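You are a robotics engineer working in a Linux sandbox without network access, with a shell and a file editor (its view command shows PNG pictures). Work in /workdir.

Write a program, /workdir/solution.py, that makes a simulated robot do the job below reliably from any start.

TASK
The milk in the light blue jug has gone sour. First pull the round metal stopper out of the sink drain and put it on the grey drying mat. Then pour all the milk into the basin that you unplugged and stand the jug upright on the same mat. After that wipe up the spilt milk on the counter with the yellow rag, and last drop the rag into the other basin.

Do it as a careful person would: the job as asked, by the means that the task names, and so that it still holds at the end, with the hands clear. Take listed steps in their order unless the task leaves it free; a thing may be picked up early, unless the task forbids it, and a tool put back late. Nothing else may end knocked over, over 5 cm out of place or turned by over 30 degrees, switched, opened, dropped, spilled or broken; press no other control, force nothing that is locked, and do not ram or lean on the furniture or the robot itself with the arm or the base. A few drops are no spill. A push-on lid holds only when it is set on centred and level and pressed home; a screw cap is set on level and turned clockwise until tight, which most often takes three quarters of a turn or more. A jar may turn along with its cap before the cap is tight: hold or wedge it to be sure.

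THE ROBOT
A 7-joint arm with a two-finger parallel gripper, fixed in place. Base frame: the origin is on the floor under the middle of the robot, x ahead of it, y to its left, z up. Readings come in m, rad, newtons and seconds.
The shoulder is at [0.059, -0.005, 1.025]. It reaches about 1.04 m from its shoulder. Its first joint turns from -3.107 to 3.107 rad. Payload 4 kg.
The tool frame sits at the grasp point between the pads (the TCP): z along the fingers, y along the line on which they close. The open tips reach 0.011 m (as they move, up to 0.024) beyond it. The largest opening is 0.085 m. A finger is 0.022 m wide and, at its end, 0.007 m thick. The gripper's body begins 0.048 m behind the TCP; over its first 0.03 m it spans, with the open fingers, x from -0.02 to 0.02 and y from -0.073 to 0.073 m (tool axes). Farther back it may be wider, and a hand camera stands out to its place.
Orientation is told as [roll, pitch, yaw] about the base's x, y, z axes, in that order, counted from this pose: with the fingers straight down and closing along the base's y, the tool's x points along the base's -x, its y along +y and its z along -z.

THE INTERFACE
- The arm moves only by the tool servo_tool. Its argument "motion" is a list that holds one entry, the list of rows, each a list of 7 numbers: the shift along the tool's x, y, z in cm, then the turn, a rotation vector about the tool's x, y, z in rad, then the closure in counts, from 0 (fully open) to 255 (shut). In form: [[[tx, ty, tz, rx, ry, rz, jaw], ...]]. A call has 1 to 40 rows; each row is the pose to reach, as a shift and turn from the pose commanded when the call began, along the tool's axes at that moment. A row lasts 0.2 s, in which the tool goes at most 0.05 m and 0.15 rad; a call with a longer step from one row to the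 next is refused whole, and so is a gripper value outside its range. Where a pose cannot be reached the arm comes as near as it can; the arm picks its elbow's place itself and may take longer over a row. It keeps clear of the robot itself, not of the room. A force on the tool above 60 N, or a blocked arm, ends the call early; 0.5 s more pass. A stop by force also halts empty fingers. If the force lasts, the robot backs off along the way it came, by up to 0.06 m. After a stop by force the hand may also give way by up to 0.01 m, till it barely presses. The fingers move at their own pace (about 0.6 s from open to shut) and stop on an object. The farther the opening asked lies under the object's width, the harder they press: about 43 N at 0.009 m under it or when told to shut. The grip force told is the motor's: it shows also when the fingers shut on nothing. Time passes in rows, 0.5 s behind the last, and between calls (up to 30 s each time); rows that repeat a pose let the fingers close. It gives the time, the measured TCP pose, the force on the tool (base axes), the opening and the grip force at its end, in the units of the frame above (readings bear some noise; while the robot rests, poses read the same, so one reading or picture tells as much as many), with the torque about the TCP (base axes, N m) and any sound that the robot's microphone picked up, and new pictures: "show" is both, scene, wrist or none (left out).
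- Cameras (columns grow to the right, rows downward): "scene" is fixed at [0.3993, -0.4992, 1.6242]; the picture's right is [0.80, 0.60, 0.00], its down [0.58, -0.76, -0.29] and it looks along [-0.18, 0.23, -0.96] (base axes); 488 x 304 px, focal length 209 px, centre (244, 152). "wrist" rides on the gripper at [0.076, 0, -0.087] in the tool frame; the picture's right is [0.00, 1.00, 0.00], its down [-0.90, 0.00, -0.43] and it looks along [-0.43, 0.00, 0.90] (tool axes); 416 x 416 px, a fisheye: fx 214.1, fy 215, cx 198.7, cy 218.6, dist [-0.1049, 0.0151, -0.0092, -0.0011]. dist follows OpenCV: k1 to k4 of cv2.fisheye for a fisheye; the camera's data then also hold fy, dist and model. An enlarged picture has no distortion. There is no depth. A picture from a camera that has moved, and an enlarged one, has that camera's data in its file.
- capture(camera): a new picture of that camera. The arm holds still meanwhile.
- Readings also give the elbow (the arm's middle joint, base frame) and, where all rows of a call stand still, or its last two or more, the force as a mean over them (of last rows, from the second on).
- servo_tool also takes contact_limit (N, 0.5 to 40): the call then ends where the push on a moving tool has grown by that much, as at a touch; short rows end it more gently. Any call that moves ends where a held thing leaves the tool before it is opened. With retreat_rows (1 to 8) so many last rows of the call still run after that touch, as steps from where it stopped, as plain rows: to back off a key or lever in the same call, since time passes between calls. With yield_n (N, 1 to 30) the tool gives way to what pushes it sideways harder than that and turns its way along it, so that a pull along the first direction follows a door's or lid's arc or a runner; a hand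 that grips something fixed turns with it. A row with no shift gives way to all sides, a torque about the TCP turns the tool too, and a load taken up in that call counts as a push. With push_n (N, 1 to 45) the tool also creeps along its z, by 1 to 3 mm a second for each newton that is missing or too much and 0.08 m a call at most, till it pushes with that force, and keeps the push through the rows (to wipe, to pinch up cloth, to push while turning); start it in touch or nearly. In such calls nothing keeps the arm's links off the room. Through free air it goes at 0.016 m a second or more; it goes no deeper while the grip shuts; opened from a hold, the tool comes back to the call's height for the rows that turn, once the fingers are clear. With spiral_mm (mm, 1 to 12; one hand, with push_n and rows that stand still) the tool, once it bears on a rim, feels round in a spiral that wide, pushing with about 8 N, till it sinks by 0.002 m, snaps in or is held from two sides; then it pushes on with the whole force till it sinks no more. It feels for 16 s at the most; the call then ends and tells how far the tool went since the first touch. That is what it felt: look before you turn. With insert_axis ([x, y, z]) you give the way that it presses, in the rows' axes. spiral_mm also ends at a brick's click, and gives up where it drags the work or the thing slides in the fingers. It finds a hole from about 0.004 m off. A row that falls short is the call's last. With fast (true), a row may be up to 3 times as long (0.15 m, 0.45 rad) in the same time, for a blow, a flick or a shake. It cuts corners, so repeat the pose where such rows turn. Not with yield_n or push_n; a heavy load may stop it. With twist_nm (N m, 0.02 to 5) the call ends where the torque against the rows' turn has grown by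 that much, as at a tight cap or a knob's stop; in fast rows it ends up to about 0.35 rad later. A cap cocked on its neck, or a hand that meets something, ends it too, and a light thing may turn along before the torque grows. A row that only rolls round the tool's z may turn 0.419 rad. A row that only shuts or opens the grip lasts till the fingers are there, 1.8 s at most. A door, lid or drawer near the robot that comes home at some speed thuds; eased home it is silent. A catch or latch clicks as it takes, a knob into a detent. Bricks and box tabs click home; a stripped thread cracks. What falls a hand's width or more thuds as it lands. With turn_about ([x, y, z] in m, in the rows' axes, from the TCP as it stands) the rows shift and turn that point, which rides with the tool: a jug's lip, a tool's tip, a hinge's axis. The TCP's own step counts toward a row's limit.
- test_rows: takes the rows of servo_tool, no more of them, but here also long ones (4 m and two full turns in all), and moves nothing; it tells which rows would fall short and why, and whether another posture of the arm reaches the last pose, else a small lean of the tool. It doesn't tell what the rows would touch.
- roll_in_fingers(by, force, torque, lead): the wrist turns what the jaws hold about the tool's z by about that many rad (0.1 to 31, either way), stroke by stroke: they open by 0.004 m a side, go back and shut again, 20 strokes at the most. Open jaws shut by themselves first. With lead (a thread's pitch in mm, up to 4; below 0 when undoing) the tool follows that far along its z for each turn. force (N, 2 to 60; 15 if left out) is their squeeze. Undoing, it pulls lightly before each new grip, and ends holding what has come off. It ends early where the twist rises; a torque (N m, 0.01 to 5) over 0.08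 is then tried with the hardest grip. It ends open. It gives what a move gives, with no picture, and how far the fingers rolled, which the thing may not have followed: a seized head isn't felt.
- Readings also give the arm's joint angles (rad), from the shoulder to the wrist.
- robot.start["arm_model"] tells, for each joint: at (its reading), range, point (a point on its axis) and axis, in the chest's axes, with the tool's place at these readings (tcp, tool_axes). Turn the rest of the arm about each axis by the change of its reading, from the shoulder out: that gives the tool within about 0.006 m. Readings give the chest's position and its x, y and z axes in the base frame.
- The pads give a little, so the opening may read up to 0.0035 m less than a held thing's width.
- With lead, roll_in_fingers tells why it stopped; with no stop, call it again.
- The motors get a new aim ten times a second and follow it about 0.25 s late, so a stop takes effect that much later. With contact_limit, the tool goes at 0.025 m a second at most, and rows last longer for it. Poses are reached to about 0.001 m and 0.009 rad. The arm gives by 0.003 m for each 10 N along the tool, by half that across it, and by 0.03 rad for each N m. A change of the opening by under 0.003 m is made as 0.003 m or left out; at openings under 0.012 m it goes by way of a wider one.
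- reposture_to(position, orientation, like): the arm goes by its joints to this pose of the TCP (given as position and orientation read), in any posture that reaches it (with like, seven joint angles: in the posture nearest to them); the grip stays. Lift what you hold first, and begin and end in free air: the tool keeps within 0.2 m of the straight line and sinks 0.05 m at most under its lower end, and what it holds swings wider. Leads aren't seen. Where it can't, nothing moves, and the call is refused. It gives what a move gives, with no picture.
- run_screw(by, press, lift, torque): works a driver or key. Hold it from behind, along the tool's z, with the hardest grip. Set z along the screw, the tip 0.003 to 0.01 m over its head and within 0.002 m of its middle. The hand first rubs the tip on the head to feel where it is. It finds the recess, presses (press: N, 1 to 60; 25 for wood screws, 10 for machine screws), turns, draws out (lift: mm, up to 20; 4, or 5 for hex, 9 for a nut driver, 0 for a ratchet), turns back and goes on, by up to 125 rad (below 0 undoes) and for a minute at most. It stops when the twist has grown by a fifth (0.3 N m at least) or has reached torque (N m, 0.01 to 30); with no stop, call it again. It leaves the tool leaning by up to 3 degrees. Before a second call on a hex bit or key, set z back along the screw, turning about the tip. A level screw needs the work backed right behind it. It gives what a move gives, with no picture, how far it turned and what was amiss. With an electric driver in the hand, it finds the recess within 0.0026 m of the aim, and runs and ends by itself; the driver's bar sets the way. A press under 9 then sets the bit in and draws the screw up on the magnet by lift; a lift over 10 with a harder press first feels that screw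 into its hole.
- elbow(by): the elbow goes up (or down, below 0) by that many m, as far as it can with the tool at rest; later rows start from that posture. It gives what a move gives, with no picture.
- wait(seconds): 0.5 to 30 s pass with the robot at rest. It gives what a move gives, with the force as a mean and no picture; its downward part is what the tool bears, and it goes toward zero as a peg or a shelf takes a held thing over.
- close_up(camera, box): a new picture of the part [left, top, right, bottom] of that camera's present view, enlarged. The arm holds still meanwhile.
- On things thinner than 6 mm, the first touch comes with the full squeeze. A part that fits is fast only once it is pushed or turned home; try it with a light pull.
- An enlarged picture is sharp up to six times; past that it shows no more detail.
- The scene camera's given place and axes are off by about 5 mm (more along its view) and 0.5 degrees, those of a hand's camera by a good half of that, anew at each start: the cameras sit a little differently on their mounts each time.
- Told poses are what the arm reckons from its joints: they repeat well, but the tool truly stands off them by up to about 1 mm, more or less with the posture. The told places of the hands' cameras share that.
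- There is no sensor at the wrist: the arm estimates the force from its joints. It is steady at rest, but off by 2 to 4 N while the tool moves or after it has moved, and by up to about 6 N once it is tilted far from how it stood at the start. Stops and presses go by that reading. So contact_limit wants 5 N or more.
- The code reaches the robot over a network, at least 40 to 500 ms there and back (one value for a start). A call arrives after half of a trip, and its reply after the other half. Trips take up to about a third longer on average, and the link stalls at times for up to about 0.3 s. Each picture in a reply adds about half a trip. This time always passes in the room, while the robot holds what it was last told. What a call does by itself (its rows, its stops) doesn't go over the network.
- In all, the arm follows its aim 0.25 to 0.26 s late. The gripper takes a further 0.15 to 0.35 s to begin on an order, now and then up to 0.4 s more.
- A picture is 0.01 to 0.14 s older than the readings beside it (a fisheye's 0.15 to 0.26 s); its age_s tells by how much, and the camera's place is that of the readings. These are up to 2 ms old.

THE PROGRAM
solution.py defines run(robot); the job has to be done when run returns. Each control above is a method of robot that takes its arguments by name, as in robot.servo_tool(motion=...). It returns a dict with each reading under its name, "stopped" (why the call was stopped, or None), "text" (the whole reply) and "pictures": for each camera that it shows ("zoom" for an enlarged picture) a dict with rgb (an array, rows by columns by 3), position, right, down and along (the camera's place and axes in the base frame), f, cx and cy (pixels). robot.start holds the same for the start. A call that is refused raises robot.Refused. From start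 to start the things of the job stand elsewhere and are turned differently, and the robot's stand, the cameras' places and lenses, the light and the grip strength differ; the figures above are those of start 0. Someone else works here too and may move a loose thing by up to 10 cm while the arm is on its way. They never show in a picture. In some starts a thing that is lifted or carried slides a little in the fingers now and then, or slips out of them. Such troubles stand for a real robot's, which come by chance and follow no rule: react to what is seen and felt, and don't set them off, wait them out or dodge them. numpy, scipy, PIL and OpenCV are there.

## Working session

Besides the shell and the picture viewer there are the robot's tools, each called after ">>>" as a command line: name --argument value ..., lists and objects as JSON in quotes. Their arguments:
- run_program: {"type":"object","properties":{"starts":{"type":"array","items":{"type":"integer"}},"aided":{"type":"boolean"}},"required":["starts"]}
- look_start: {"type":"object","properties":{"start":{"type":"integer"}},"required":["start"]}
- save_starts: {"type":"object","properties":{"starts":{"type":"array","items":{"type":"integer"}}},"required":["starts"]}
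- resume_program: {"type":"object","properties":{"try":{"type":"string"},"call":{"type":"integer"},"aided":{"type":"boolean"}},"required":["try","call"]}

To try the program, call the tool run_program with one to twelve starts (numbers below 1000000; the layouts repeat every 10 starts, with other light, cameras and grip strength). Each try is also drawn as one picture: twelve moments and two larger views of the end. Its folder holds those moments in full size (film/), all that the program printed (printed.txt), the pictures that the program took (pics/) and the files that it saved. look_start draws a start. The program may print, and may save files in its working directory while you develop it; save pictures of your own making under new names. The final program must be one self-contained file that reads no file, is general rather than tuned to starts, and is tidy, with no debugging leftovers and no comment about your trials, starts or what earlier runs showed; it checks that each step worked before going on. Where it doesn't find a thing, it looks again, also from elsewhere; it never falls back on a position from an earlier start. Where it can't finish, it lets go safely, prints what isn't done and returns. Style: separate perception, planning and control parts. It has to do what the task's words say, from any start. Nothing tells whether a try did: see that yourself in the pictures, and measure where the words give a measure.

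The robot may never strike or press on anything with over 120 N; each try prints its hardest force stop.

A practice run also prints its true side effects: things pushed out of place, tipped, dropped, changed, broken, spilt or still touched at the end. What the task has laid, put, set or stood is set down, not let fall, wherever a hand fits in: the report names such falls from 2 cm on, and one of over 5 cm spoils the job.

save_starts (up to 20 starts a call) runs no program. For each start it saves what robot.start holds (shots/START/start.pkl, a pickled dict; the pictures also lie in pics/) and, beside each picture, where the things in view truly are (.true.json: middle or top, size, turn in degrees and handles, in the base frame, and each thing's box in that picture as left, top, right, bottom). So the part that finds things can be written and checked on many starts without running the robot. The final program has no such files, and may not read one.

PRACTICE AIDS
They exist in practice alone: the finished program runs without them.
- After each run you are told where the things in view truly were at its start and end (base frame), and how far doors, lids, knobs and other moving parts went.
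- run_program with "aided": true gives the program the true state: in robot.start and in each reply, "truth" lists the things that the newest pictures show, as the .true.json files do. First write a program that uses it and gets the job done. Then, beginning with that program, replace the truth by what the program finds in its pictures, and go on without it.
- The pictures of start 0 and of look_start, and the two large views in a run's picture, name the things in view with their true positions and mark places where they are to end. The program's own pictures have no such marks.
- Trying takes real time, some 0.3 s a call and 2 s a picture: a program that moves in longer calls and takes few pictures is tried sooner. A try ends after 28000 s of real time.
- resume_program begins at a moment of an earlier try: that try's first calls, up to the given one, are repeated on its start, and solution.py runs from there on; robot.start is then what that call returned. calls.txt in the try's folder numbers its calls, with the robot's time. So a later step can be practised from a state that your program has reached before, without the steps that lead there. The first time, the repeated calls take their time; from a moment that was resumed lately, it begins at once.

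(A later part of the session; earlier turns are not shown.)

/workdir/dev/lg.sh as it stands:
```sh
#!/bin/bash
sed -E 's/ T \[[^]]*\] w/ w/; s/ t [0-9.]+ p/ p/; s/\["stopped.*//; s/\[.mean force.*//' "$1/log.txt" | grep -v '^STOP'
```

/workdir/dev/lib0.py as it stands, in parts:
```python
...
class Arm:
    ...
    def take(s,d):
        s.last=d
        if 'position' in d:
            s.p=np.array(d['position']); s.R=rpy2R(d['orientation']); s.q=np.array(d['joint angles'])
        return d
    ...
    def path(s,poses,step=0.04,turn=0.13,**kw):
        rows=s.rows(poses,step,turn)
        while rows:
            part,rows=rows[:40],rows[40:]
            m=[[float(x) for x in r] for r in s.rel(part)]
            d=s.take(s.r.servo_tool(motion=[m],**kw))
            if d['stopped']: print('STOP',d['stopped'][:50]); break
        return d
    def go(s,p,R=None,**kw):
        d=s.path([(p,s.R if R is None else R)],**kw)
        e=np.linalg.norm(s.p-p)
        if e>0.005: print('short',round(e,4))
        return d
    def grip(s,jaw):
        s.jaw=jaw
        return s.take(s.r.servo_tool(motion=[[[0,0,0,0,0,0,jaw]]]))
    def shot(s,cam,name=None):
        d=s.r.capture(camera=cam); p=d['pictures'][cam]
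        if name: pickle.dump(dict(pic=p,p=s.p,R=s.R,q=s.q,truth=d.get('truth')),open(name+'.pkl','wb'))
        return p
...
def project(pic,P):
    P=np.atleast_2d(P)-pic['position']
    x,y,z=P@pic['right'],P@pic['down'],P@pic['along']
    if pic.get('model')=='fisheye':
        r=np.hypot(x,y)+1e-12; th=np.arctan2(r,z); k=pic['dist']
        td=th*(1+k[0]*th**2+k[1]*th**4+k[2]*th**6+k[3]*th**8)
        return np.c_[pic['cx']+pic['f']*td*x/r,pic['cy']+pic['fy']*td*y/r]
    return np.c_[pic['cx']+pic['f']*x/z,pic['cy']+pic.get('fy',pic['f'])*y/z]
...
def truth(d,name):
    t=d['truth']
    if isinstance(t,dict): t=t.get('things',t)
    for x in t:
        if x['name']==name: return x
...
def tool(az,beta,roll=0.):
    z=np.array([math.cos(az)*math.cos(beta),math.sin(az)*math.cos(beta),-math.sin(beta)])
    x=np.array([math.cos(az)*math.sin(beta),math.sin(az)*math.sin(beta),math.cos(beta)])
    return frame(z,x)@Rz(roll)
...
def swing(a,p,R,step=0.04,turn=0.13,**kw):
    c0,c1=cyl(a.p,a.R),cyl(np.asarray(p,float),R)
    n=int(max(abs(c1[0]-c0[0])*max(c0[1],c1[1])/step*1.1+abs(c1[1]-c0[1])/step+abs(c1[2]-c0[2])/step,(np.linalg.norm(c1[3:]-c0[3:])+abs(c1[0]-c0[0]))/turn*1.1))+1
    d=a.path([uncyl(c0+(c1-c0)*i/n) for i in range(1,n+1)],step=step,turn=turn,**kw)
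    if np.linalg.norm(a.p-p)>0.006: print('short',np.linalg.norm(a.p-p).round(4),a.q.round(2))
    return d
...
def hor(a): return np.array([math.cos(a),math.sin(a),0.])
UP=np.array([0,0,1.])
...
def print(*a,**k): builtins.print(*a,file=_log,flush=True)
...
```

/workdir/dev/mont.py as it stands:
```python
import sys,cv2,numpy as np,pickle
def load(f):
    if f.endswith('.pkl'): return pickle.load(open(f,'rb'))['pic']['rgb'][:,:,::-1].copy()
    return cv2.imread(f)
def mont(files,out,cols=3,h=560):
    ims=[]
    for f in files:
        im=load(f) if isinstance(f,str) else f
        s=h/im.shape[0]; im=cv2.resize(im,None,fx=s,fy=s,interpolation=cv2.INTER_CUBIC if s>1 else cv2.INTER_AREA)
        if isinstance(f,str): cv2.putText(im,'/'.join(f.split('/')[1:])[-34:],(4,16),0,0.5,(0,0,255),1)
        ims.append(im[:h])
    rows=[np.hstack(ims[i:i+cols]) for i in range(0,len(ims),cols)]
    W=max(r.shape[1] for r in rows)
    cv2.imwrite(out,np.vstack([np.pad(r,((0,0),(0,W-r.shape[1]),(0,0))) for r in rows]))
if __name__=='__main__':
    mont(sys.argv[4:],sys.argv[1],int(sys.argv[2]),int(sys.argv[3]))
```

View /workdir/runs/012_start29/film.png

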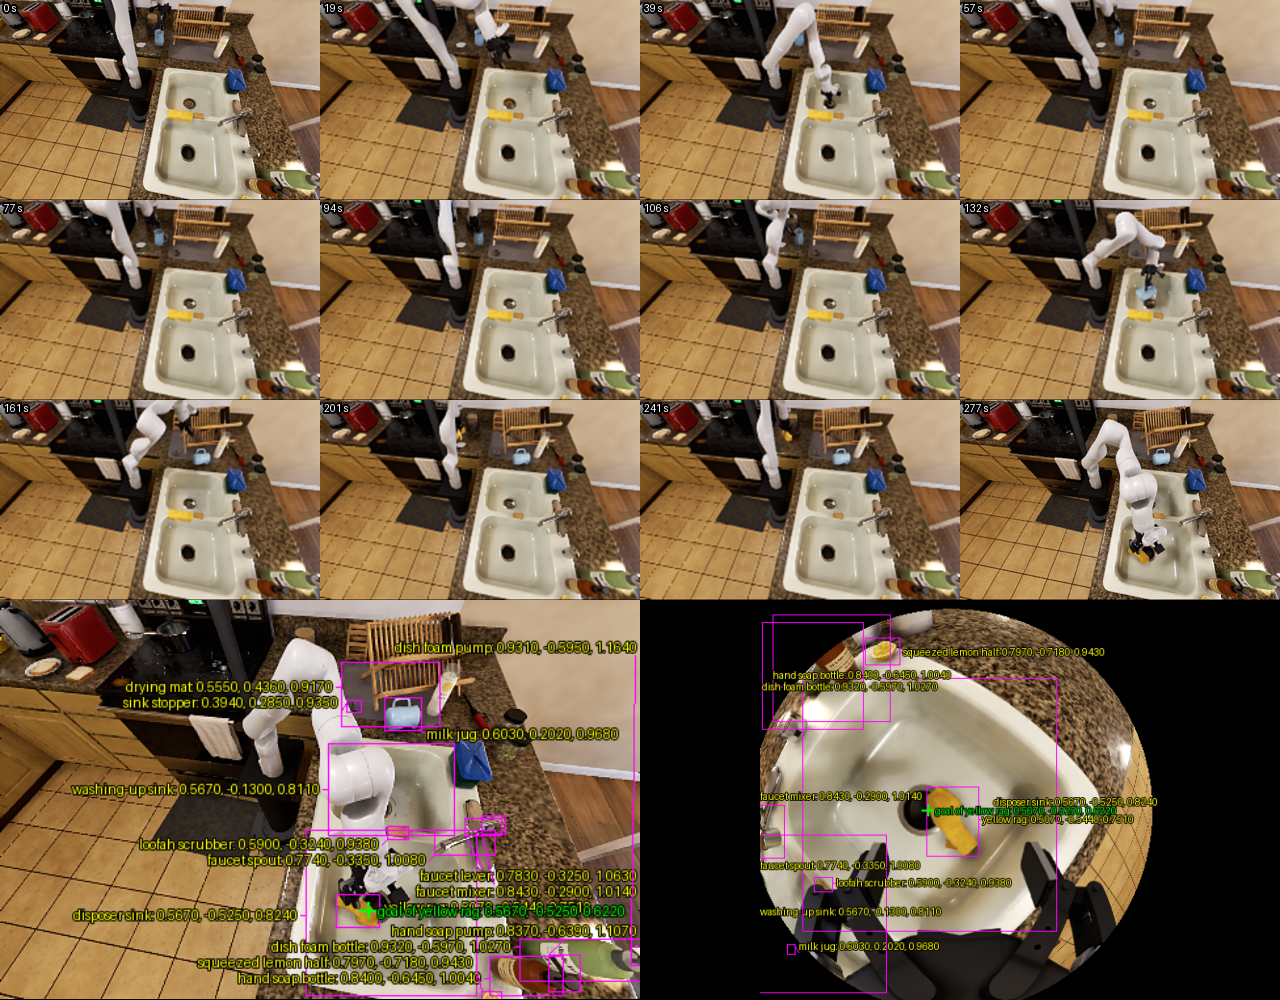

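```bash
cd /workdir && dev/lg.sh runs/012_start20 | sed -n 8,40p | cut -c1-250; R=runs/012_start26; python3 dev/mont.py v/a.png 3 420 $R/jg0.pkl $R/jh0.pkl $R/jh1.pkl runs/012_start21/jg0.pkl runs/012_start21/jh0.pkl runs/012_start21/jh1.pkl; for s in 21 22 23 25 27; do echo == $s; dev/lg.sh runs/012_start$s | grep -E "^(pre|loop|lift|basin|tilt120|back|set|   T  milk|short)" | cut -c1-170; done
```

```text
   T  sink stopper [0.542, -0.085, 0.935] yaw 3.0 tilt 0 [0.919, 0.952]
jug [0.491 0.151 0.915] 9
turn [-145.  -81. -145.] (0, np.float64(0.656098822918491))
pinch p [0.4681, 0.1196, 1.0215] F [0.6, 2.2, 2.9] w 0.006 g 43.4 q [-0.14, 0.35, -0.58, 1.58, 0.18, 1.25, 2.05] 
turned p [0.4909, 0.1905, 1.0213] F [1.5, -0.1, 4.9] w 0.006 g 42.4 q [0.38, 0.42, -0.07, 1.4, 0.05, 1.34, -0.46] 
jug [0.491 0.154 0.915] -135
pre p [0.3962, 0.127, 1.0284] F [-2.5, -1.5, 0.7] w 0.0269 g 0.0 q [-1.1, -0.23, -1.86, 2.14, 0.74, 0.85, -1.79] 
loop p [0.4388, 0.103, 0.9792] F [-3.5, -1.4, 0.7] w 0.0109 g 42.4 q [-1.53, -0.32, -2.09, 2.23, 0.88, 0.56, -1.88] 
lift p [0.4389, 0.1027, 1.0333] F [-2.6, -3.9, -9.0] w 0.0109 g 42.5 q [-1.46, -0.17, -2.11, 2.12, 0.84, 0.81, -1.74] 
   T  milk jug [0.484, 0.143, 1.024] yaw -135.0 tilt 5 [0.958, 1.091]
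short 0.0213 [-3.06 -0.57 -1.54  2.07 -1.23  0.51  0.82]
basin p [0.2678, -0.466, 1.0301] F [-2.4, -1.8, -6.9] w 0.0109 g 42.7 q [-3.06, -0.57, -1.54, 2.07, -1.23, 0.51, 0.82] ['out of reach, approached as far as the arm can: row 38 (row 38: joint 1 at its end (1 is at the shoulder); short by 0.021 m and 0
   T  milk jug [0.328, -0.458, 1.017] yaw -171.0 tilt 14 [0.946, 1.088]
tilt45 p [0.2669, -0.4668, 1.0303] F [-2.5, -2.2, -7.3] w 0.0109 g 42.8 q [-3.06, -0.59, -1.52, 2.07, -1.25, 0.54, 0.84] ['out of reach, approached as far as the arm can: row 1 (row 1: joint 1 at its end (1 is at the shoulder); short by 0.022 m and 0
tilt70 p [0.2587, -0.4729, 1.0176] F [0.1, -1.6, -6.2] w 0.0109 g 43.0 q [-3.06, -0.85, -1.54, 1.88, -0.68, 0.63, 0.4] ['out of reach, approached as far as the arm can: row 5 (row 5: joint 1 at its end (1 is at the shoulder); short by 0.005 m and 0.1
tilt95 p [0.2656, -0.4738, 1.0199] F [-2.3, -0.4, -7.2] w 0.0109 g 42.5 q [-3.06, -0.9, -1.55, 1.81, -0.56, 0.68, 0.32] ['out of reach, approached as far as the arm can: row 2 (row 2: joint 1 at its end (1 is at the shoulder); short by 0.003 m and 0.
tilt120 p [0.2701, -0.4749, 1.023] F [-1.3, -1.9, -5.8] w 0.0109 g 42.4 q [-3.06, -0.94, -1.54, 1.77, -0.52, 0.73, 0.3] ['out of reach, approached as far as the arm can: row 1 (row 1: joint 1 at its end (1 is at the shoulder); short by 0.004 m and 0.
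   T  milk jug [0.311, -0.466, 0.977] yaw -168.0 tilt 43 [0.877, 1.077]
back p [0.2751, -0.4749, 1.024] F [-1.8, -2.5, -5.9] w 0.0109 g 43.0 q [-3.06, -0.97, -1.54, 1.74, -0.5, 0.76, 0.28] ['out of reach, approached as far as the arm can: row 1 (row 1: joint 1 at its end (1 is at the shoulder); short by 0.007 m and 0.087
   T  milk jug [0.314, -0.466, 0.977] yaw -168.0 tilt 45 [0.876, 1.077]
short 0.0287
set p [0.5886, -0.2154, 0.9997] F [-3.2, -4.2, -2.1] w 0.0109 g 43.0 q [-2.49, -0.67, -1.85, 1.91, -0.95, 0.35, 0.29] 
   T  milk jug [0.644, -0.19, 0.985] yaw -153.0 tilt 9 [0.915, 1.055]
off p [0.5548, -0.1786, 1.1401] F [-3.8, -1.8, -1.5] w 0.0269 g 0.1 q [-2.18, -0.64, -1.36, 1.71, -0.65, 0.8, 0.05] 
   T  milk jug [0.628, -0.19, 0.979] yaw -150.0 tilt 0 [0.919, 1.039]
== 21
short 0.016
set p [0.4809, 0.4606, 0.958] F [-1.7, -0.4, 1.6] w 0.0212 g 43.9 q [0.62, 0.59, -0.35, 1.45, 0.31, 0.75, -0.23] 
pre p [0.1841, 0.4634, 1.0275] F [-1.8, 2.9, 0.2] w 0.0274 g 0.0 q [1.57, 0.35, -0.28, 1.84, 1.02, 1.14, -2.0] 
loop p [0.2277, 0.4823, 0.9822] F [-0.7, 1.3, 0.7] w 0.0108 g 44.0 q [1.5, 0.43, -0.22, 1.88, 1.13, 0.99, -2.07] 
lift p [0.2306, 0.4829, 1.0333] F [-1.0, 2.0, -6.0] w 0.0108 g 44.1 q [1.47, 0.36, -0.25, 1.78, 1.02, 1.07, -1.88] 
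   T  milk jug [0.228, 0.545, 1.025] yaw -83.0 tilt 2 [0.962, 1.087]
basin p [0.5553, 0.0028, 1.0323] F [0.5, 2.6, -5.5] w 0.0108 g 44.0 q [0.43, 0.09, 0.28, 2.15, 0.98, 0.3, -1.25] 
   T  milk jug [0.588, 0.056, 1.024] yaw -117.0 tilt 1 [0.962, 1.086]
tilt120 p [0.626, 0.1367, 1.0556] F [5.8, 2.3, -3.2] w 0.0108 g 44.0 q [0.89, 1.21, 0.4, 1.02, 1.18, 1.84, -0.0] 
   T  milk jug [0.612, 0.102, 1.006] yaw 60.0 tilt 122 [0.916, 1.097]
back p [0.556, 0.0042, 1.0341] F [1.8, 1.6, -1.7] w 0.0108 g 43.9 q [0.54, 0.09, 0.39, 2.14, 0.96, 0.3, -1.23] 
   T  milk jug [0.589, 0.056, 1.026] yaw -117.0 tilt 2 [0.963, 1.088]
short 0.0156
set p [0.6249, 0.4027, 0.9866] F [-0.2, 2.6, 1.2] w 0.0108 g 43.9 q [0.92, 0.6, 0.18, 1.54, 0.81, 0.46, -1.28] 
   T  milk jug [0.635, 0.464, 0.98] yaw -94.0 tilt 1 [0.919, 1.041]
   T  milk jug [0.635, 0.463, 0.979] yaw -95.0 tilt 0 [0.919, 1.039]
short 0.014
short 0.007
short 0.0155
short 0.006
short 0.0163
short 0.0056
== 22
short 0.0187
set p [0.6415, -0.0515, 0.9607] F [0.8, 0.0, 0.2] w 0.0213 g 32.7 q [-0.11, 0.48, -0.03, 1.6, 0.02, 0.68, -0.02] 
pre p [0.4481, 0.0944, 1.0283] F [0.3, -0.8, 0.9] w 0.0269 g 0.0 q [0.36, 0.12, -0.48, 2.14, 1.04, 1.01, -2.0] 
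loop p [0.4911, 0.0706, 0.9795] F [1.2, 1.0, 1.6] w 0.0109 g 32.6 q [0.3, 0.25, -0.4, 2.19, 1.26, 0.87, -2.15] 
lift p [0.4915, 0.07, 1.0339] F [1.3, -0.6, -7.0] w 0.0109 g 33.3 q [0.26, 0.15, -0.42, 2.08, 1.08, 0.92, -1.88] 
   T  milk jug [0.536, 0.112, 1.027] yaw -133.0 tilt 2 [0.965, 1.09]
basin p [0.3199, -0.4895, 1.0338] F [-0.8, -0.1, -5.4] w 0.0109 g 32.8 q [-0.8, 0.22, 0.16, 1.97, 0.86, 0.32, -1.13] 
   T  milk jug [0.38, -0.492, 1.024] yaw 180.0 tilt 4 [0.958, 1.09]
tilt120 p [0.4697, -0.4926, 1.0555] F [-1.8, 3.0, -2.7] w 0.0109 g 33.0 q [-0.33, 1.33, 0.34, 0.68, 1.29, 1.88, 0.18] 
   T  milk jug [0.431, -0.493, 1.007] yaw -3.0 tilt 122 [0.917, 1.098]
back p [0.3203, -0.4888, 1.0353] F [0.6, 1.2, -4.1] w 0.0109 g 33.3 q [-0.81, 0.22, 0.13, 1.97, 0.89, 0.35, -1.17] 
   T  milk jug [0.381, -0.493, 1.025] yaw 179.0 tilt 4 [0.959, 1.091]
short 0.0234
set p [0.6961, -0.1868, 0.9944] F [-1.0, -0.5, -2.9] w 0.0109 g 32.7 q [-0.12, 0.53, -0.05, 1.64, 1.07, 0.53, -1.48] 
   T  milk jug [0.748, -0.155, 0.983] yaw -147.0 tilt 6 [0.916, 1.05]
   T  milk jug [0.719, -0.155, 0.979] yaw -157.0 tilt 0 [0.919, 1.039]
short 0.012
short 0.0057
short 0.0129
short 0.0061
short 0.0168
short 0.0059
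== 23
short 0.0172
set p [0.5397, 0.4255, 0.9592] F [-1.0, 1.2, 1.8] w 0.0207 g 41.8 q [0.51, 0.63, -0.38, 1.38, 0.33, 0.79, -0.23] 
pre p [0.2452, 0.4763, 1.0287] F [0.0, 2.2, -0.3] w 0.0273 g 0.0 q [1.67, 0.38, 0.05, 1.75, 0.9, 1.05, -1.87] 
loop p [0.2925, 0.4896, 0.9794] F [0.8, 0.5, -0.7] w 0.0108 g 41.8 q [1.59, 0.47, 0.1, 1.79, 0.99, 0.87, -1.93] 
lift p [0.2947, 0.4883, 1.0342] F [0.0, 1.3, -8.6] w 0.0108 g 41.6 q [1.56, 0.4, 0.07, 1.7, 0.9, 0.98, -1.76] 
   T  milk jug [0.297, 0.549, 1.028] yaw -90.0 tilt 1 [0.966, 1.09]
basin p [0.6345, -0.082, 1.0331] F [-0.1, -0.1, -8.4] w 0.0108 g 41.7 q [0.27, 0.28, 0.33, 1.9, 0.66, 0.3, -0.96] 
   T  milk jug [0.674, -0.036, 1.028] yaw -127.0 tilt 1 [0.966, 1.09]
tilt120 p [0.7284, 0.0352, 1.0566] F [-0.5, -1.2, -5.6] w 0.0108 g 42.2 q [0.58, 1.44, 0.55, 0.42, 1.14, 1.86, 0.36] 
   T  milk jug [0.708, 0.005, 1.006] yaw 50.0 tilt 121 [0.915, 1.097]
back p [0.6354, -0.0831, 1.0337] F [-1.5, -1.3, -3.8] w 0.0108 g 41.7 q [0.3, 0.28, 0.36, 1.9, 0.66, 0.3, -0.96] 
   T  milk jug [0.675, -0.037, 1.029] yaw -127.0 tilt 1 [0.967, 1.091]
short 0.0124
set p [0.6774, 0.3694, 0.9834] F [0.8, 0.4, -3.2] w 0.0108 g 41.9 q [0.83, 0.65, 0.2, 1.45, 0.68, 0.46, -1.16] 
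   T  milk jug [0.69, 0.429, 0.979] yaw -98.0 tilt 0 [0.919, 1.04]
   T  milk jug [0.69, 0.43, 0.979] yaw -99.0 tilt 0 [0.919, 1.039]
short 0.0149
short 0.0059
short 0.0152
short 0.0054
short 0.0152
short 0.0055
== 25
short 0.0159
set p [0.5338, 0.5603, 0.9579] F [-1.0, -0.2, 0.1] w 0.0207 g 30.8 q [0.91, 0.82, 0.11, 0.96, -0.1, 0.97, 0.05] 
short 0.0358
short 0.0607 [ 1.22  1.1  -0.31  0.02  0.01  1.97  1.29]
pre p [0.2031, 0.5928, 1.0293] F [-1.4, -0.1, 2.3] w 0.0268 g 0.0 q [1.68, 0.51, 0.02, 1.54, 0.92, 0.94, -1.65] 
loop p [0.246, 0.6173, 0.9781] F [-1.7, 0.2, 2.6] w 0.0108 g 31.0 q [1.61, 0.61, 0.05, 1.54, 0.97, 0.78, -1.69] 
lift p [0.2459, 0.6172, 1.0335] F [-0.2, 1.0, -4.9] w 0.0108 g 30.2 q [1.58, 0.55, 0.01, 1.45, 0.88, 0.91, -1.53] 
   T  milk jug [0.231, 0.675, 1.029] yaw -74.0 tilt 2 [0.966, 1.091]
basin p [0.5739, 0.0952, 1.0346] F [-1.0, 1.4, -4.5] w 0.0108 g 31.2 q [0.66, 0.15, 0.35, 2.07, 0.87, 0.3, -1.15] 
   T  milk jug [0.594, 0.152, 1.03] yaw -108.0 tilt 2 [0.967, 1.092]
tilt120 p [0.6224, 0.2376, 1.0552] F [0.2, 0.1, -3.2] w 0.0108 g 30.8 q [1.02, 1.27, 0.42, 0.87, 1.19, 1.85, 0.09] 
   T  milk jug [0.612, 0.205, 1.004] yaw 69.0 tilt 121 [0.913, 1.095]
back p [0.5761, 0.0955, 1.035] F [0.6, -0.2, -2.1] w 0.0108 g 30.5 q [0.64, 0.15, 0.33, 2.06, 0.85, 0.3, -1.12] 
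   T  milk jug [0.595, 0.152, 1.03] yaw -107.0 tilt 2 [0.967, 1.093]
short 0.0187
set p [0.6813, 0.5015, 0.9897] F [-2.2, 0.2, 0.1] w 0.0108 g 30.6 q [0.88, 0.82, 0.1, 1.09, 0.61, 0.62, -1.02] 
   T  milk jug [0.684, 0.562, 0.982] yaw -92.0 tilt 4 [0.917, 1.046]
   T  milk jug [0.673, 0.545, 0.979] yaw -99.0 tilt 0 [0.919, 1.039]
short 0.0136
short 0.0064
short 0.0142
short 0.0054
short 0.0144
== 27
short 0.0248
set p [0.4399, 0.3431, 0.9668] F [-0.8, 0.1, 1.3] w 0.0211 g 44.7 q [0.74, 0.32, 0.01, 1.83, 0.0, 0.61, -0.01] 
pre p [0.2037, 0.3892, 1.0282] F [-0.6, 0.7, 0.1] w 0.0269 g 0.0 q [0.96, 0.11, -0.8, 2.17, 1.13, 0.9, -1.91] 
loop p [0.2452, 0.4166, 0.9798] F [-0.1, -0.7, 0.5] w 0.0109 g 44.5 q [0.96, 0.28, -0.71, 2.2, 1.41, 0.83, -2.11] 
lift p [0.2458, 0.4163, 1.0336] F [-1.1, 0.4, -6.3] w 0.0109 g 44.7 q [0.89, 0.16, -0.75, 2.1, 1.18, 0.84, -1.81] 
   T  milk jug [0.226, 0.474, 1.028] yaw -69.0 tilt 2 [0.965, 1.09]
basin p [0.5169, -0.1683, 1.0304] F [-1.0, 3.8, -5.4] w 0.0109 g 44.5 q [-0.12, 0.07, 0.07, 2.16, 1.01, 0.32, -1.28] 
   T  milk jug [0.557, -0.123, 1.025] yaw -130.0 tilt 3 [0.961, 1.089]
tilt120 p [0.6304, -0.0666, 1.0548] F [-3.0, 0.8, 0.5] w 0.0109 g 44.3 q [0.55, 1.2, 0.41, 1.07, 1.17, 1.83, -0.03] 
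   T  milk jug [0.599, -0.086, 1.006] yaw 27.0 tilt 122 [0.911, 1.1]
back p [0.5192, -0.168, 1.0339] F [-1.9, -1.0, -3.4] w 0.0109 g 45.2 q [0.21, 0.07, 0.42, 2.16, 0.94, 0.3, -1.21] 
   T  milk jug [0.56, -0.123, 1.028] yaw -130.0 tilt 3 [0.964, 1.092]
short 0.019
set p [0.5771, 0.2861, 0.99] F [-0.9, -2.2, -1.5] w 0.0109 g 44.7 q [0.86, 0.39, 0.18, 1.9, 1.16, 0.41, -1.64] 
   T  milk jug [0.582, 0.347, 0.982] yaw -94.0 tilt 4 [0.917, 1.047]
   T  milk jug [0.565, 0.329, 0.979] yaw -107.0 tilt 0 [0.919, 1.039]
short 0.0154
short 0.0056
short 0.0163
short 0.0066
short 0.0167
short 0.0054
```

View /workdir/v/a.png

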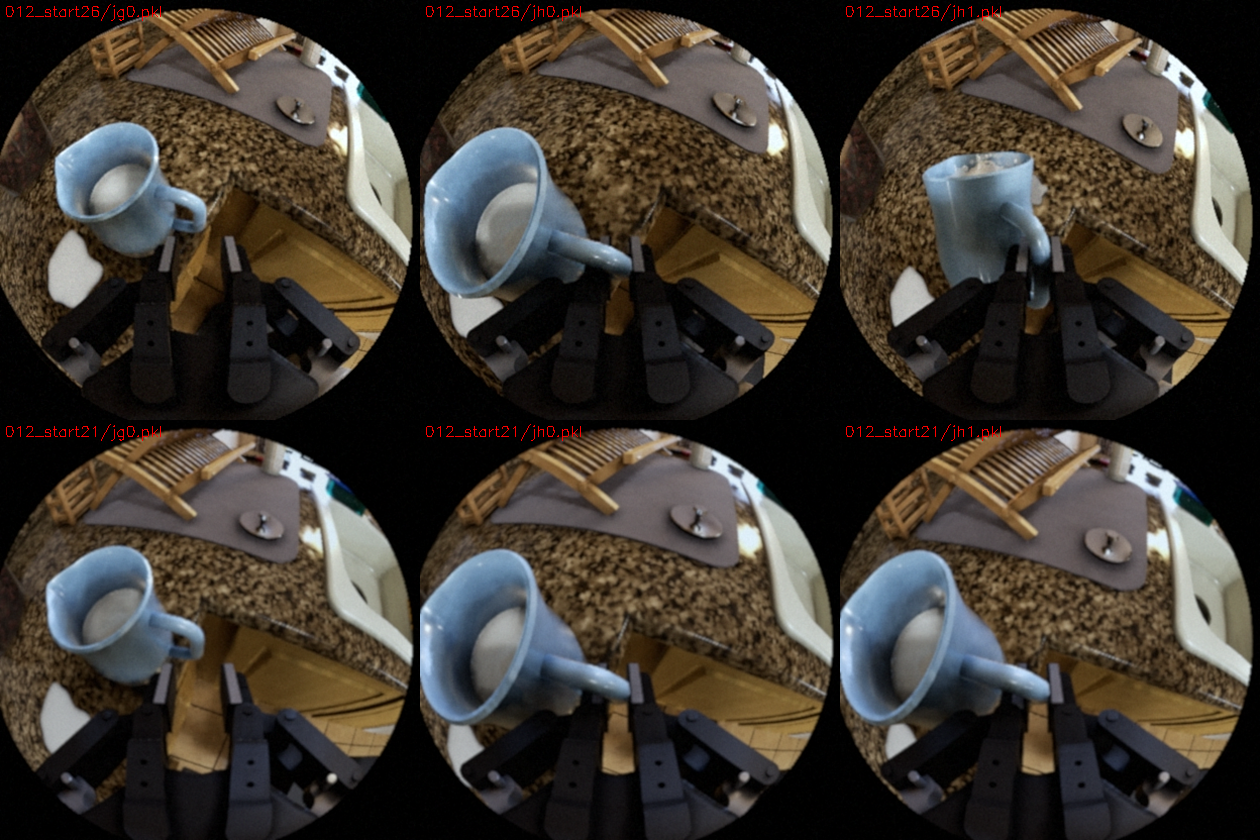

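```bash
cd /workdir && for s in 27 22 20 21; do dev/lg.sh runs/012_start$s | sed -n 1,8p | cut -c1-130; done; python3 - <<'E'
import pickle
d=pickle.load(open('runs/012_start26/jg0.pkl','rb'))
for t in d['truth']:
    if t['name'] in('milk jug','sink stopper'): print(t)
E
grep -n "" runs/012_start26/calls.txt | sed -n 28,75p | cut -d: -f2 | tr '\n' ';'
```

```text
grip p [0.6123, -0.079, 0.7651] F [-1.8, 0.5, 2.1] w 0.0211 g 45.1 q [-0.11, 0.76, 0.06, 1.88, -0.34, 0.12, 0.33] 
up p [0.6126, -0.0799, 1.0204] F [-2.5, -0.4, -1.6] w 0.0218 g 44.4 q [0.08, 0.36, 0.33, 1.58, -0.18, 0.84, 0.16] 
   T  sink stopper [0.617, -0.08, 0.994] yaw 1.0 tilt 5 [0.973, 1.014]
over p [0.4412, 0.3435, 1.0207] F [1.5, 0.3, -0.6] w 0.0218 g 43.9 q [0.75, 0.26, 0.02, 1.72, 0.0, 0.78, -0.0] 
   T  sink stopper [0.444, 0.347, 0.994] yaw 51.0 tilt 5 [0.973, 1.015]
short 0.0248
set p [0.4399, 0.3431, 0.9668] F [-0.8, 0.1, 1.3] w 0.0211 g 44.7 q [0.74, 0.32, 0.01, 1.83, 0.0, 0.61, -0.01] 
   T  sink stopper [0.442, 0.348, 0.935] yaw 51.0 tilt 0 [0.919, 0.952]
grip p [0.4482, -0.4891, 0.7654] F [-0.9, 0.0, 0.2] w 0.0213 g 32.7 q [-0.85, 0.85, 0.09, 1.64, -0.22, 0.27, 0.19] 
up p [0.4488, -0.4888, 1.0193] F [2.5, 1.6, -1.2] w 0.0213 g 33.2 q [-0.78, 0.51, 0.21, 1.34, -0.14, 0.91, 0.1] 
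   T  sink stopper [0.45, -0.493, 0.997] yaw -46.0 tilt 5 [0.977, 1.018]
over p [0.642, -0.0534, 1.0198] F [-0.2, 0.0, 0.2] w 0.0213 g 32.6 q [-0.11, 0.42, -0.03, 1.48, 0.03, 0.86, -0.02] 
   T  sink stopper [0.646, -0.054, 0.996] yaw 0.0 tilt 5 [0.976, 1.017]
short 0.0187
set p [0.6415, -0.0515, 0.9607] F [0.8, 0.0, 0.2] w 0.0213 g 32.7 q [-0.11, 0.48, -0.03, 1.6, 0.02, 0.68, -0.02] 
   T  sink stopper [0.645, -0.052, 0.935] yaw 0.0 tilt 0 [0.919, 0.952]
grip p [0.3772, -0.4898, 0.765] F [0.1, -2.3, 1.7] w 0.0213 g 42.5 q [-1.03, 0.8, -0.04, 1.78, 0.09, 0.18, -0.07] 
up p [0.378, -0.4892, 1.0198] F [-2.4, -2.3, 1.2] w 0.0213 g 43.1 q [-1.09, 0.42, -0.13, 1.48, 0.07, 0.86, -0.05] 
   T  sink stopper [0.381, -0.492, 0.997] yaw -45.0 tilt 2 [0.979, 1.015]
over p [0.5377, -0.0848, 1.0173] F [-1.3, -2.2, 1.5] w 0.0213 g 42.5 q [-0.53, 0.23, -0.44, 1.79, 0.18, 0.77, -0.16] 
   T  sink stopper [0.542, -0.085, 0.995] yaw 3.0 tilt 5 [0.975, 1.015]
short 0.019
set p [0.5368, -0.086, 0.961] F [-2.4, -1.1, 1.2] w 0.0213 g 42.3 q [-0.48, 0.3, -0.39, 1.9, 0.24, 0.59, -0.22] 
   T  sink stopper [0.542, -0.085, 0.935] yaw 3.0 tilt 0 [0.919, 0.952]
grip p [0.6122, 0.119, 0.765] F [-0.4, 1.6, 0.8] w 0.0212 g 43.7 q [0.18, 0.78, -0.04, 1.84, 0.22, 0.15, -0.2] 
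up p [0.6119, 0.1185, 1.0198] F [-1.1, 0.6, 0.7] w 0.0212 g 43.6 q [0.05, 0.39, -0.23, 1.54, 0.14, 0.85, -0.11] 
   T  sink stopper [0.617, 0.119, 0.998] yaw 0.0 tilt 1 [0.981, 1.015]
over p [0.4808, 0.4597, 1.0194] F [0.3, -0.2, -0.8] w 0.0212 g 43.6 q [0.61, 0.54, -0.38, 1.34, 0.28, 0.92, -0.2] 
   T  sink stopper [0.484, 0.463, 0.998] yaw 35.0 tilt 1 [0.98, 1.015]
short 0.016
set p [0.4809, 0.4606, 0.958] F [-1.7, -0.4, 1.6] w 0.0212 g 43.9 q [0.62, 0.59, -0.35, 1.45, 0.31, 0.75, -0.23] 
   T  sink stopper [0.484, 0.463, 0.935] yaw 35.0 tilt 0 [0.919, 0.952]
{'name': 'sink stopper', 'centre': [0.54, -0.098, 0.935], 'size': [0.078, 0.078, 0.033], 'yaw': -3.0, 'tilt': 0, 'foot_top_z': [0.919, 0.952], 'handles': [[0.54, -0.098, 0.945]]}
{'name': 'milk jug', 'centre': [0.393, 0.184, 0.975], 'size': [0.137, 0.092, 0.12], 'yaw': -120.0, 'tilt': 0, 'foot_top_z': [0.915, 1.035], 'handles': [[0.362, 0.131, 0.98]]}
28 43.4 s servo_tool;29 45.5 s servo_tool;30 46.7 s servo_tool;31 48.1 s servo_tool;32 48.2 s capture;33 48.3 s close_up;34 48.5 s capture;35 49.5 s servo_tool;36 53.1 s servo_tool;37 53.2 s capture;38 53.4 s close_up;39 56.3 s servo_tool;40 56.5 s capture;41 56.7 s close_up;42 60.5 s servo_tool;43 61.9 s servo_tool;44 66.3 s servo_tool;45 68.6 s servo_tool;46 70.1 s servo_tool;47 70.9 s servo_tool;48 73.2 s servo_tool;49 73.2 s capture;50 73.4 s close_up;51 77.8 s servo_tool;52 77.9 s capture;53 78.0 s close_up;54 81.1 s servo_tool;55 82.5 s servo_tool;56 87.1 s servo_tool;57 89.2 s servo_tool;58 90.7 s servo_tool;59 91.6 s servo_tool;60 95.1 s servo_tool;61 95.2 s capture;62 95.3 s close_up;63 97.4 s servo_tool;64 98.4 s servo_tool;65 98.5 s capture;66 98.7 s close_up;67 102.2 s servo_tool;68 103.4 s servo_tool;69 103.5 s capture;70 105.8 s servo_tool;71 105.9 s capture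;72 106.1 s capture;73 114.2 s servo_tool;74 114.3 s capture;75 117.9 s servo_tool;
```

```bash
cd /workdir && cat > dev/e10.py <<'E'
D=math.radians
def tj(robot):
    for cam in ('wrist','scene'):
        t=truth(robot.capture(camera=cam),'milk jug')
        if t: return t
def jugpose(J):
    hy=D(J['yaw']); ax=np.array(J['centre'])-0.011*hor(hy); ax[2]=0.915; return ax,hy
def sj(t): return (t['centre'],t['yaw'],t['tilt'],t['foot_top_z'][0])
def run(robot):
    a=Arm(robot); a.take(robot.wait(seconds=0.5))
    for i,(off,beta,d,h) in enumerate(CFG):
        t=tj(robot); ax,hy=jugpose(t); print('CFG',off,beta,d,h,sj(t))
        R=tool(hy+D(90+off),D(beta)); g=ax+0.073*hor(hy)+UP*h-d*R[:,2]; a.jaw=175; out=-0.004*R[:,1]*np.sign(-R[:,1]@hor(hy)); pre=g-0.06*R[:,2]+out
        if i==0: swing(a,pre+UP*0.06,R)
        a.go(pre,R); a.go(g+out,step=0.01,contact_limit=8); print(' in',sj(tj(robot)),a.last['force'])
        a.jaw=200; a.go(g,step=0.002); a.grip(255); print(' grip',sj(tj(robot)),a.last['width'],a.last['force']); a.shot('wrist',f'g{i}')
        a.go(g+UP*0.02,step=0.005); print(' lift',sj(tj(robot)),a.last['width'],a.last['wrist_torque'])
        p=a.p.copy(); a.path([(p+hor(hy+D(90))*0.015*k+UP*0.005,R) for k in (1,-1,1,-1,0)],step=0.015); a.take(robot.wait(seconds=3)); print(' shake',sj(tj(robot)),a.last['width']); a.shot('wrist',f'h{i}')
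        a.go(g,step=0.004,contact_limit=8); a.grip(175); a.go(a.p+out); a.go(a.p-0.06*R[:,2],step=0.015)
CFG=[(5,45,0.008,0.064),(0,35,0.008,0.064),(0,45,0.010,0.064),(-5,30,0.010,0.062),(8,45,0.005,0.07),(10,35,0.005,0.064),(12,45,0.0,0.064)]
E
cat dev/lib0.py dev/e10.py > solution.py
```

```text
(no output)
```

>>> resume_program --try "012_start26" --call 62 --aided true

```text
start 26: the program ran to its end; ended at 249 s after 128 calls; force stops 0; side effects: milk jug is still touched; picture: runs/013_start26/film.png
truly, at the start (base frame, m): sink stopper middle [0.38, -0.422, 0.742], turned -45.0 degrees; drying mat middle [0.762, -0.104, 0.917], turned -46.0 degrees; milk jug middle [0.405, 0.192, 0.975], turned 47.0 degrees; washing-up sink middle [0.38, -0.422, 0.811], turned -45.0 degrees; yellow rag middle [0.176, -0.495, 0.915], its own corners [[0.098, -0.457, 0.884], [0.207, -0.569, 0.881], [0.253, -0.531, 0.896], [0.145, -0.419, 0.894]], 47% lying open; disposer sink middle [0.101, -0.701, 0.824], turned -45.0 degrees
truly, at the end (base frame, m): sink stopper middle [0.54, -0.098, 0.935], turned -3.0 degrees; drying mat middle [0.762, -0.104, 0.917], turned -46.0 degrees; milk jug middle [0.345, 0.168, 0.98], turned -154.0 degrees; washing-up sink middle [0.38, -0.422, 0.811], turned -45.0 degrees; yellow rag middle [0.176, -0.495, 0.915], its own corners [[0.098, -0.457, 0.884], [0.207, -0.569, 0.881], [0.253, -0.531, 0.896], [0.145, -0.419, 0.894]], 47% lying open; disposer sink middle [0.101, -0.701, 0.824], turned -45.0 degrees; narrow drawer middle [0.458, 0.367, 0.765], slid to 0.0 (shut 0.0, open 0.42); glass candle middle [0.594, 0.439, 0.993], turned -45.0 degrees
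truly, parts that move: faucet lever turns from 0 (shut) to 28 (open) degrees: -0 at the start, -0 to -0 on the way, -0 at the end; faucet spout turns from -45 (shut) to 45 (open) degrees: 33 at the start, 33 to 33 on the way, 33 at the end; first sink cabinet door turns from 0 (shut) to 90 (open) degrees: 0 at the start, 0 to 0 on the way, 0 at the end; disposer plate turns from 0 (shut) to 360 (open) degrees: 0 at the start, 0 to 0 on the way, 0 at the end; narrow drawer slides from 0 (shut) to 420 (open) mm: 0 at the start, 0 to 0 on the way, 0 at the end
```

```bash
cd /workdir && cat runs/013_start26/log.txt | cut -c1-150; R=runs/013_start26; python3 dev/mont.py v/a.png 4 330 $R/g0.pkl $R/g1.pkl $R/g2.pkl $R/g3.pkl $R/h0.pkl $R/h1.pkl $R/h2.pkl $R/h3.pkl
```

```text
CFG 5 45 0.008 0.064 ([0.393, 0.184, 0.975], -120.0, 0, 0.915)
 in ([0.395, 0.183, 0.975], -119.0, 0, 0.915) [-3.9, -0.5, 1.3]
 grip ([0.395, 0.182, 0.975], -119.0, 0, 0.915) 0.0111 [-2.5, -0.3, 0.1]
 lift ([0.394, 0.182, 0.992], -119.0, 2, 0.929) 0.0111 [0.02, -0.38, 0.23]
 shake ([0.394, 0.182, 0.996], -119.0, 2, 0.934) 0.0111
CFG 0 35 0.008 0.064 ([0.396, 0.185, 0.975], -122.0, 0, 0.915)
 in ([0.397, 0.184, 0.975], -122.0, 0, 0.915) [-6.0, -1.8, 1.7]
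 grip ([0.398, 0.184, 0.975], -121.0, 0, 0.915) 0.0108 [-1.7, -1.9, 1.8]
 lift ([0.396, 0.182, 0.994], -121.0, 2, 0.931) 0.0108 [0.09, 0.02, 0.18]
 shake ([0.396, 0.183, 0.999], -121.0, 2, 0.936) 0.0108
CFG 0 45 0.01 0.064 ([0.397, 0.185, 0.975], -127.0, 0, 0.915)
 in ([0.401, 0.183, 0.975], -123.0, 0, 0.915) [-3.8, -0.8, 1.3]
 grip ([0.402, 0.181, 0.975], -124.0, 0, 0.915) 0.0111 [-2.4, 1.2, 2.7]
 lift ([0.401, 0.177, 0.986], -125.0, 6, 0.919) 0.012 [0.04, -0.34, 0.14]
 shake ([0.402, 0.175, 0.987], -127.0, 10, 0.916) 0.0132
STOP stopped in row 6: the force on the tool changed by
CFG -5 30 0.01 0.062 ([0.405, 0.181, 0.975], -129.0, 0, 0.915)
 in ([0.406, 0.181, 0.975], -128.0, 0, 0.915) [-4.1, -1.8, 1.3]
 grip ([0.406, 0.179, 0.975], -129.0, 0, 0.915) 0.0111 [-0.8, -1.0, 2.2]
 lift ([0.406, 0.176, 0.992], -129.0, 2, 0.929) 0.0108 [0.17, -0.16, 0.18]
 shake ([0.407, 0.177, 0.997], -129.0, 2, 0.935) 0.0111
CFG 8 45 0.005 0.07 ([0.409, 0.18, 0.975], -133.0, 0, 0.915)
 in ([0.409, 0.179, 0.975], -132.0, 0, 0.915) [-4.1, -3.4, 2.1]
 grip ([0.411, 0.179, 0.975], -131.0, 0, 0.915) 0.0111 [0.8, -3.3, 3.0]
 lift ([0.409, 0.178, 0.993], -131.0, 1, 0.931) 0.0111 [0.09, 0.1, 0.06]
 shake ([0.407, 0.179, 0.999], -129.0, 1, 0.937) 0.0111
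CFG 10 35 0.005 0.064 ([0.399, 0.175, 0.975], -134.0, 0, 0.915)
 in ([0.399, 0.175, 0.975], -134.0, 0, 0.915) [-1.4, 0.1, 0.8]
 grip ([0.398, 0.174, 0.975], -134.0, 0, 0.915) 0.0108 [-3.3, -2.7, 0.9]
 lift ([0.397, 0.174, 0.991], -134.0, 2, 0.929) 0.0108 [0.25, 0.14, 0.28]
 shake ([0.395, 0.176, 0.996], -131.0, 2, 0.932) 0.0108
STOP stopped in row 6: the force on the tool changed by
short 0.01
CFG 12 45 0.0 0.064 ([0.37, 0.172, 0.975], -143.0, 0, 0.915)
 in ([0.37, 0.172, 0.975], -143.0, 0, 0.915) [-1.4, -1.4, 0.2]
 grip ([0.369, 0.171, 0.975], -143.0, 0, 0.915) 0.0108 [-1.6, -1.8, 0.5]
 lift ([0.369, 0.171, 0.993], -143.0, 2, 0.93) 0.0108 [0.09, 0.06, 0.02]
 shake ([0.368, 0.171, 0.998], -142.0, 2, 0.936) 0.0108
```

View /workdir/v/a.png

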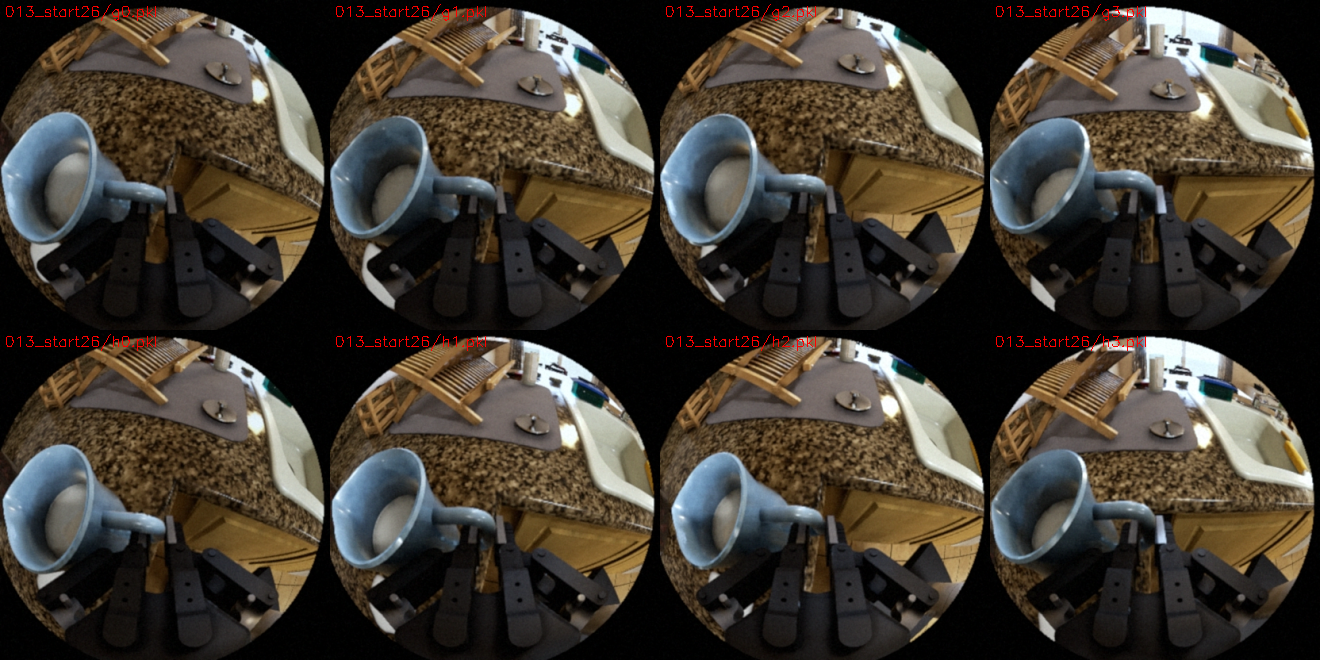

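```bash
cd /workdir && python3 - <<'E'
import pickle,sys,cv2,numpy as np,builtins
sys.path.insert(0,'dev')
from lib0 import project
from mont import mont
ims=[]
for s in (9,3,0,6):
    d=pickle.load(open(f'shots/{s}/start.pkl','rb')); p=d['pictures']['scene']; im=cv2.resize(p['rgb'][:,:,::-1].copy(),None,fx=2,fy=2,interpolation=cv2.INTER_CUBIC)
    builtins.print(s,np.round(p['position'],2))
    for (x,y),c in (((0.06,0),(0,0,255)),((-0.15,0.15),(0,255,0)),((-0.15,0),(255,0,0)),((-0.15,-0.15),(0,255,255))):
        uv=project(p,[[x,y,z] for z in np.arange(0.7,1.6,0.1)])*2
        for u in uv:
            if abs(u).max()<2000: cv2.circle(im,(int(u[0]),int(u[1])),3,c,-1)
    ims.append(im)
mont(ims,'v/a.png',2,440)
E
grep -n "robot's body" runs/012_start29/log.txt | cut -c1-600
```

```text
9 [ 0.05 -0.5   1.46]
3 [ 0.22 -0.5   1.62]
0 [ 0.4  -0.5   1.62]
6 [ 0.05 -0.5   1.62]
21:pre t 105.8 p [0.1779, 0.3286, 1.0639] F [-0.2, -0.2, -1.2] T [0.06, -0.14, -0.05] w 0.0268 g 0.0 q [2.98, -0.35, 0.89, 2.22, 1.05, 1.29, -1.85] ["out of reach, approached as far as the arm can: row 2 (row 2: the arm would meet the robot's body; short by 0.035 m and 0.0 rad)"]
50:wiped t 214.1 p [0.0364, 0.3984, 0.9492] F [0.2, -1.0, 1.6] T [0.13, 0.0, -0.01] w 0.0051 g 15.4 q [1.96, 0.17, 0.38, 2.06, -0.11, 0.67, 0.1] ['stops so far: 1', "stopped in row 26: the arm was blocked (arm near the robot's body); the commanded pose is now the measured one"]
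```

View /workdir/v/a.png

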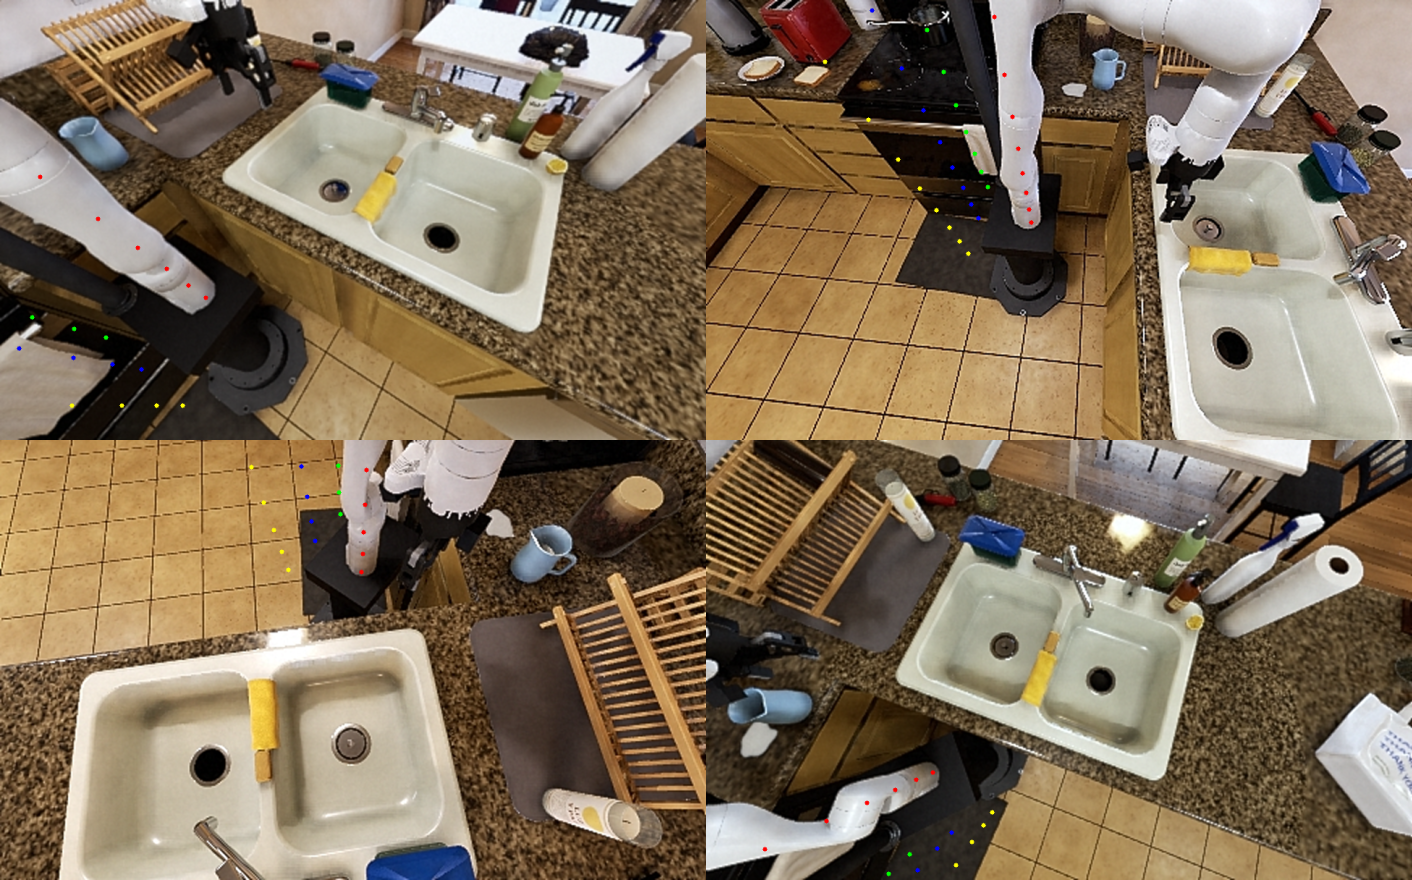

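```bash
cd /workdir && R=runs/012_start26; python3 dev/mont.py v/a.png 5 300 $R/sv-60.pkl $R/sv-20.pkl $R/sv20.pkl $R/sv60.pkl $R/sv90.pkl $(for s in 20 21 22 23 25 27 29; do echo runs/012_start$s/sv20.pkl; done) runs/011_start4/sv20.pkl runs/011_start8/sv20.pkl runs/012_start21/sv60.pkl
```

```text
(no output)
```

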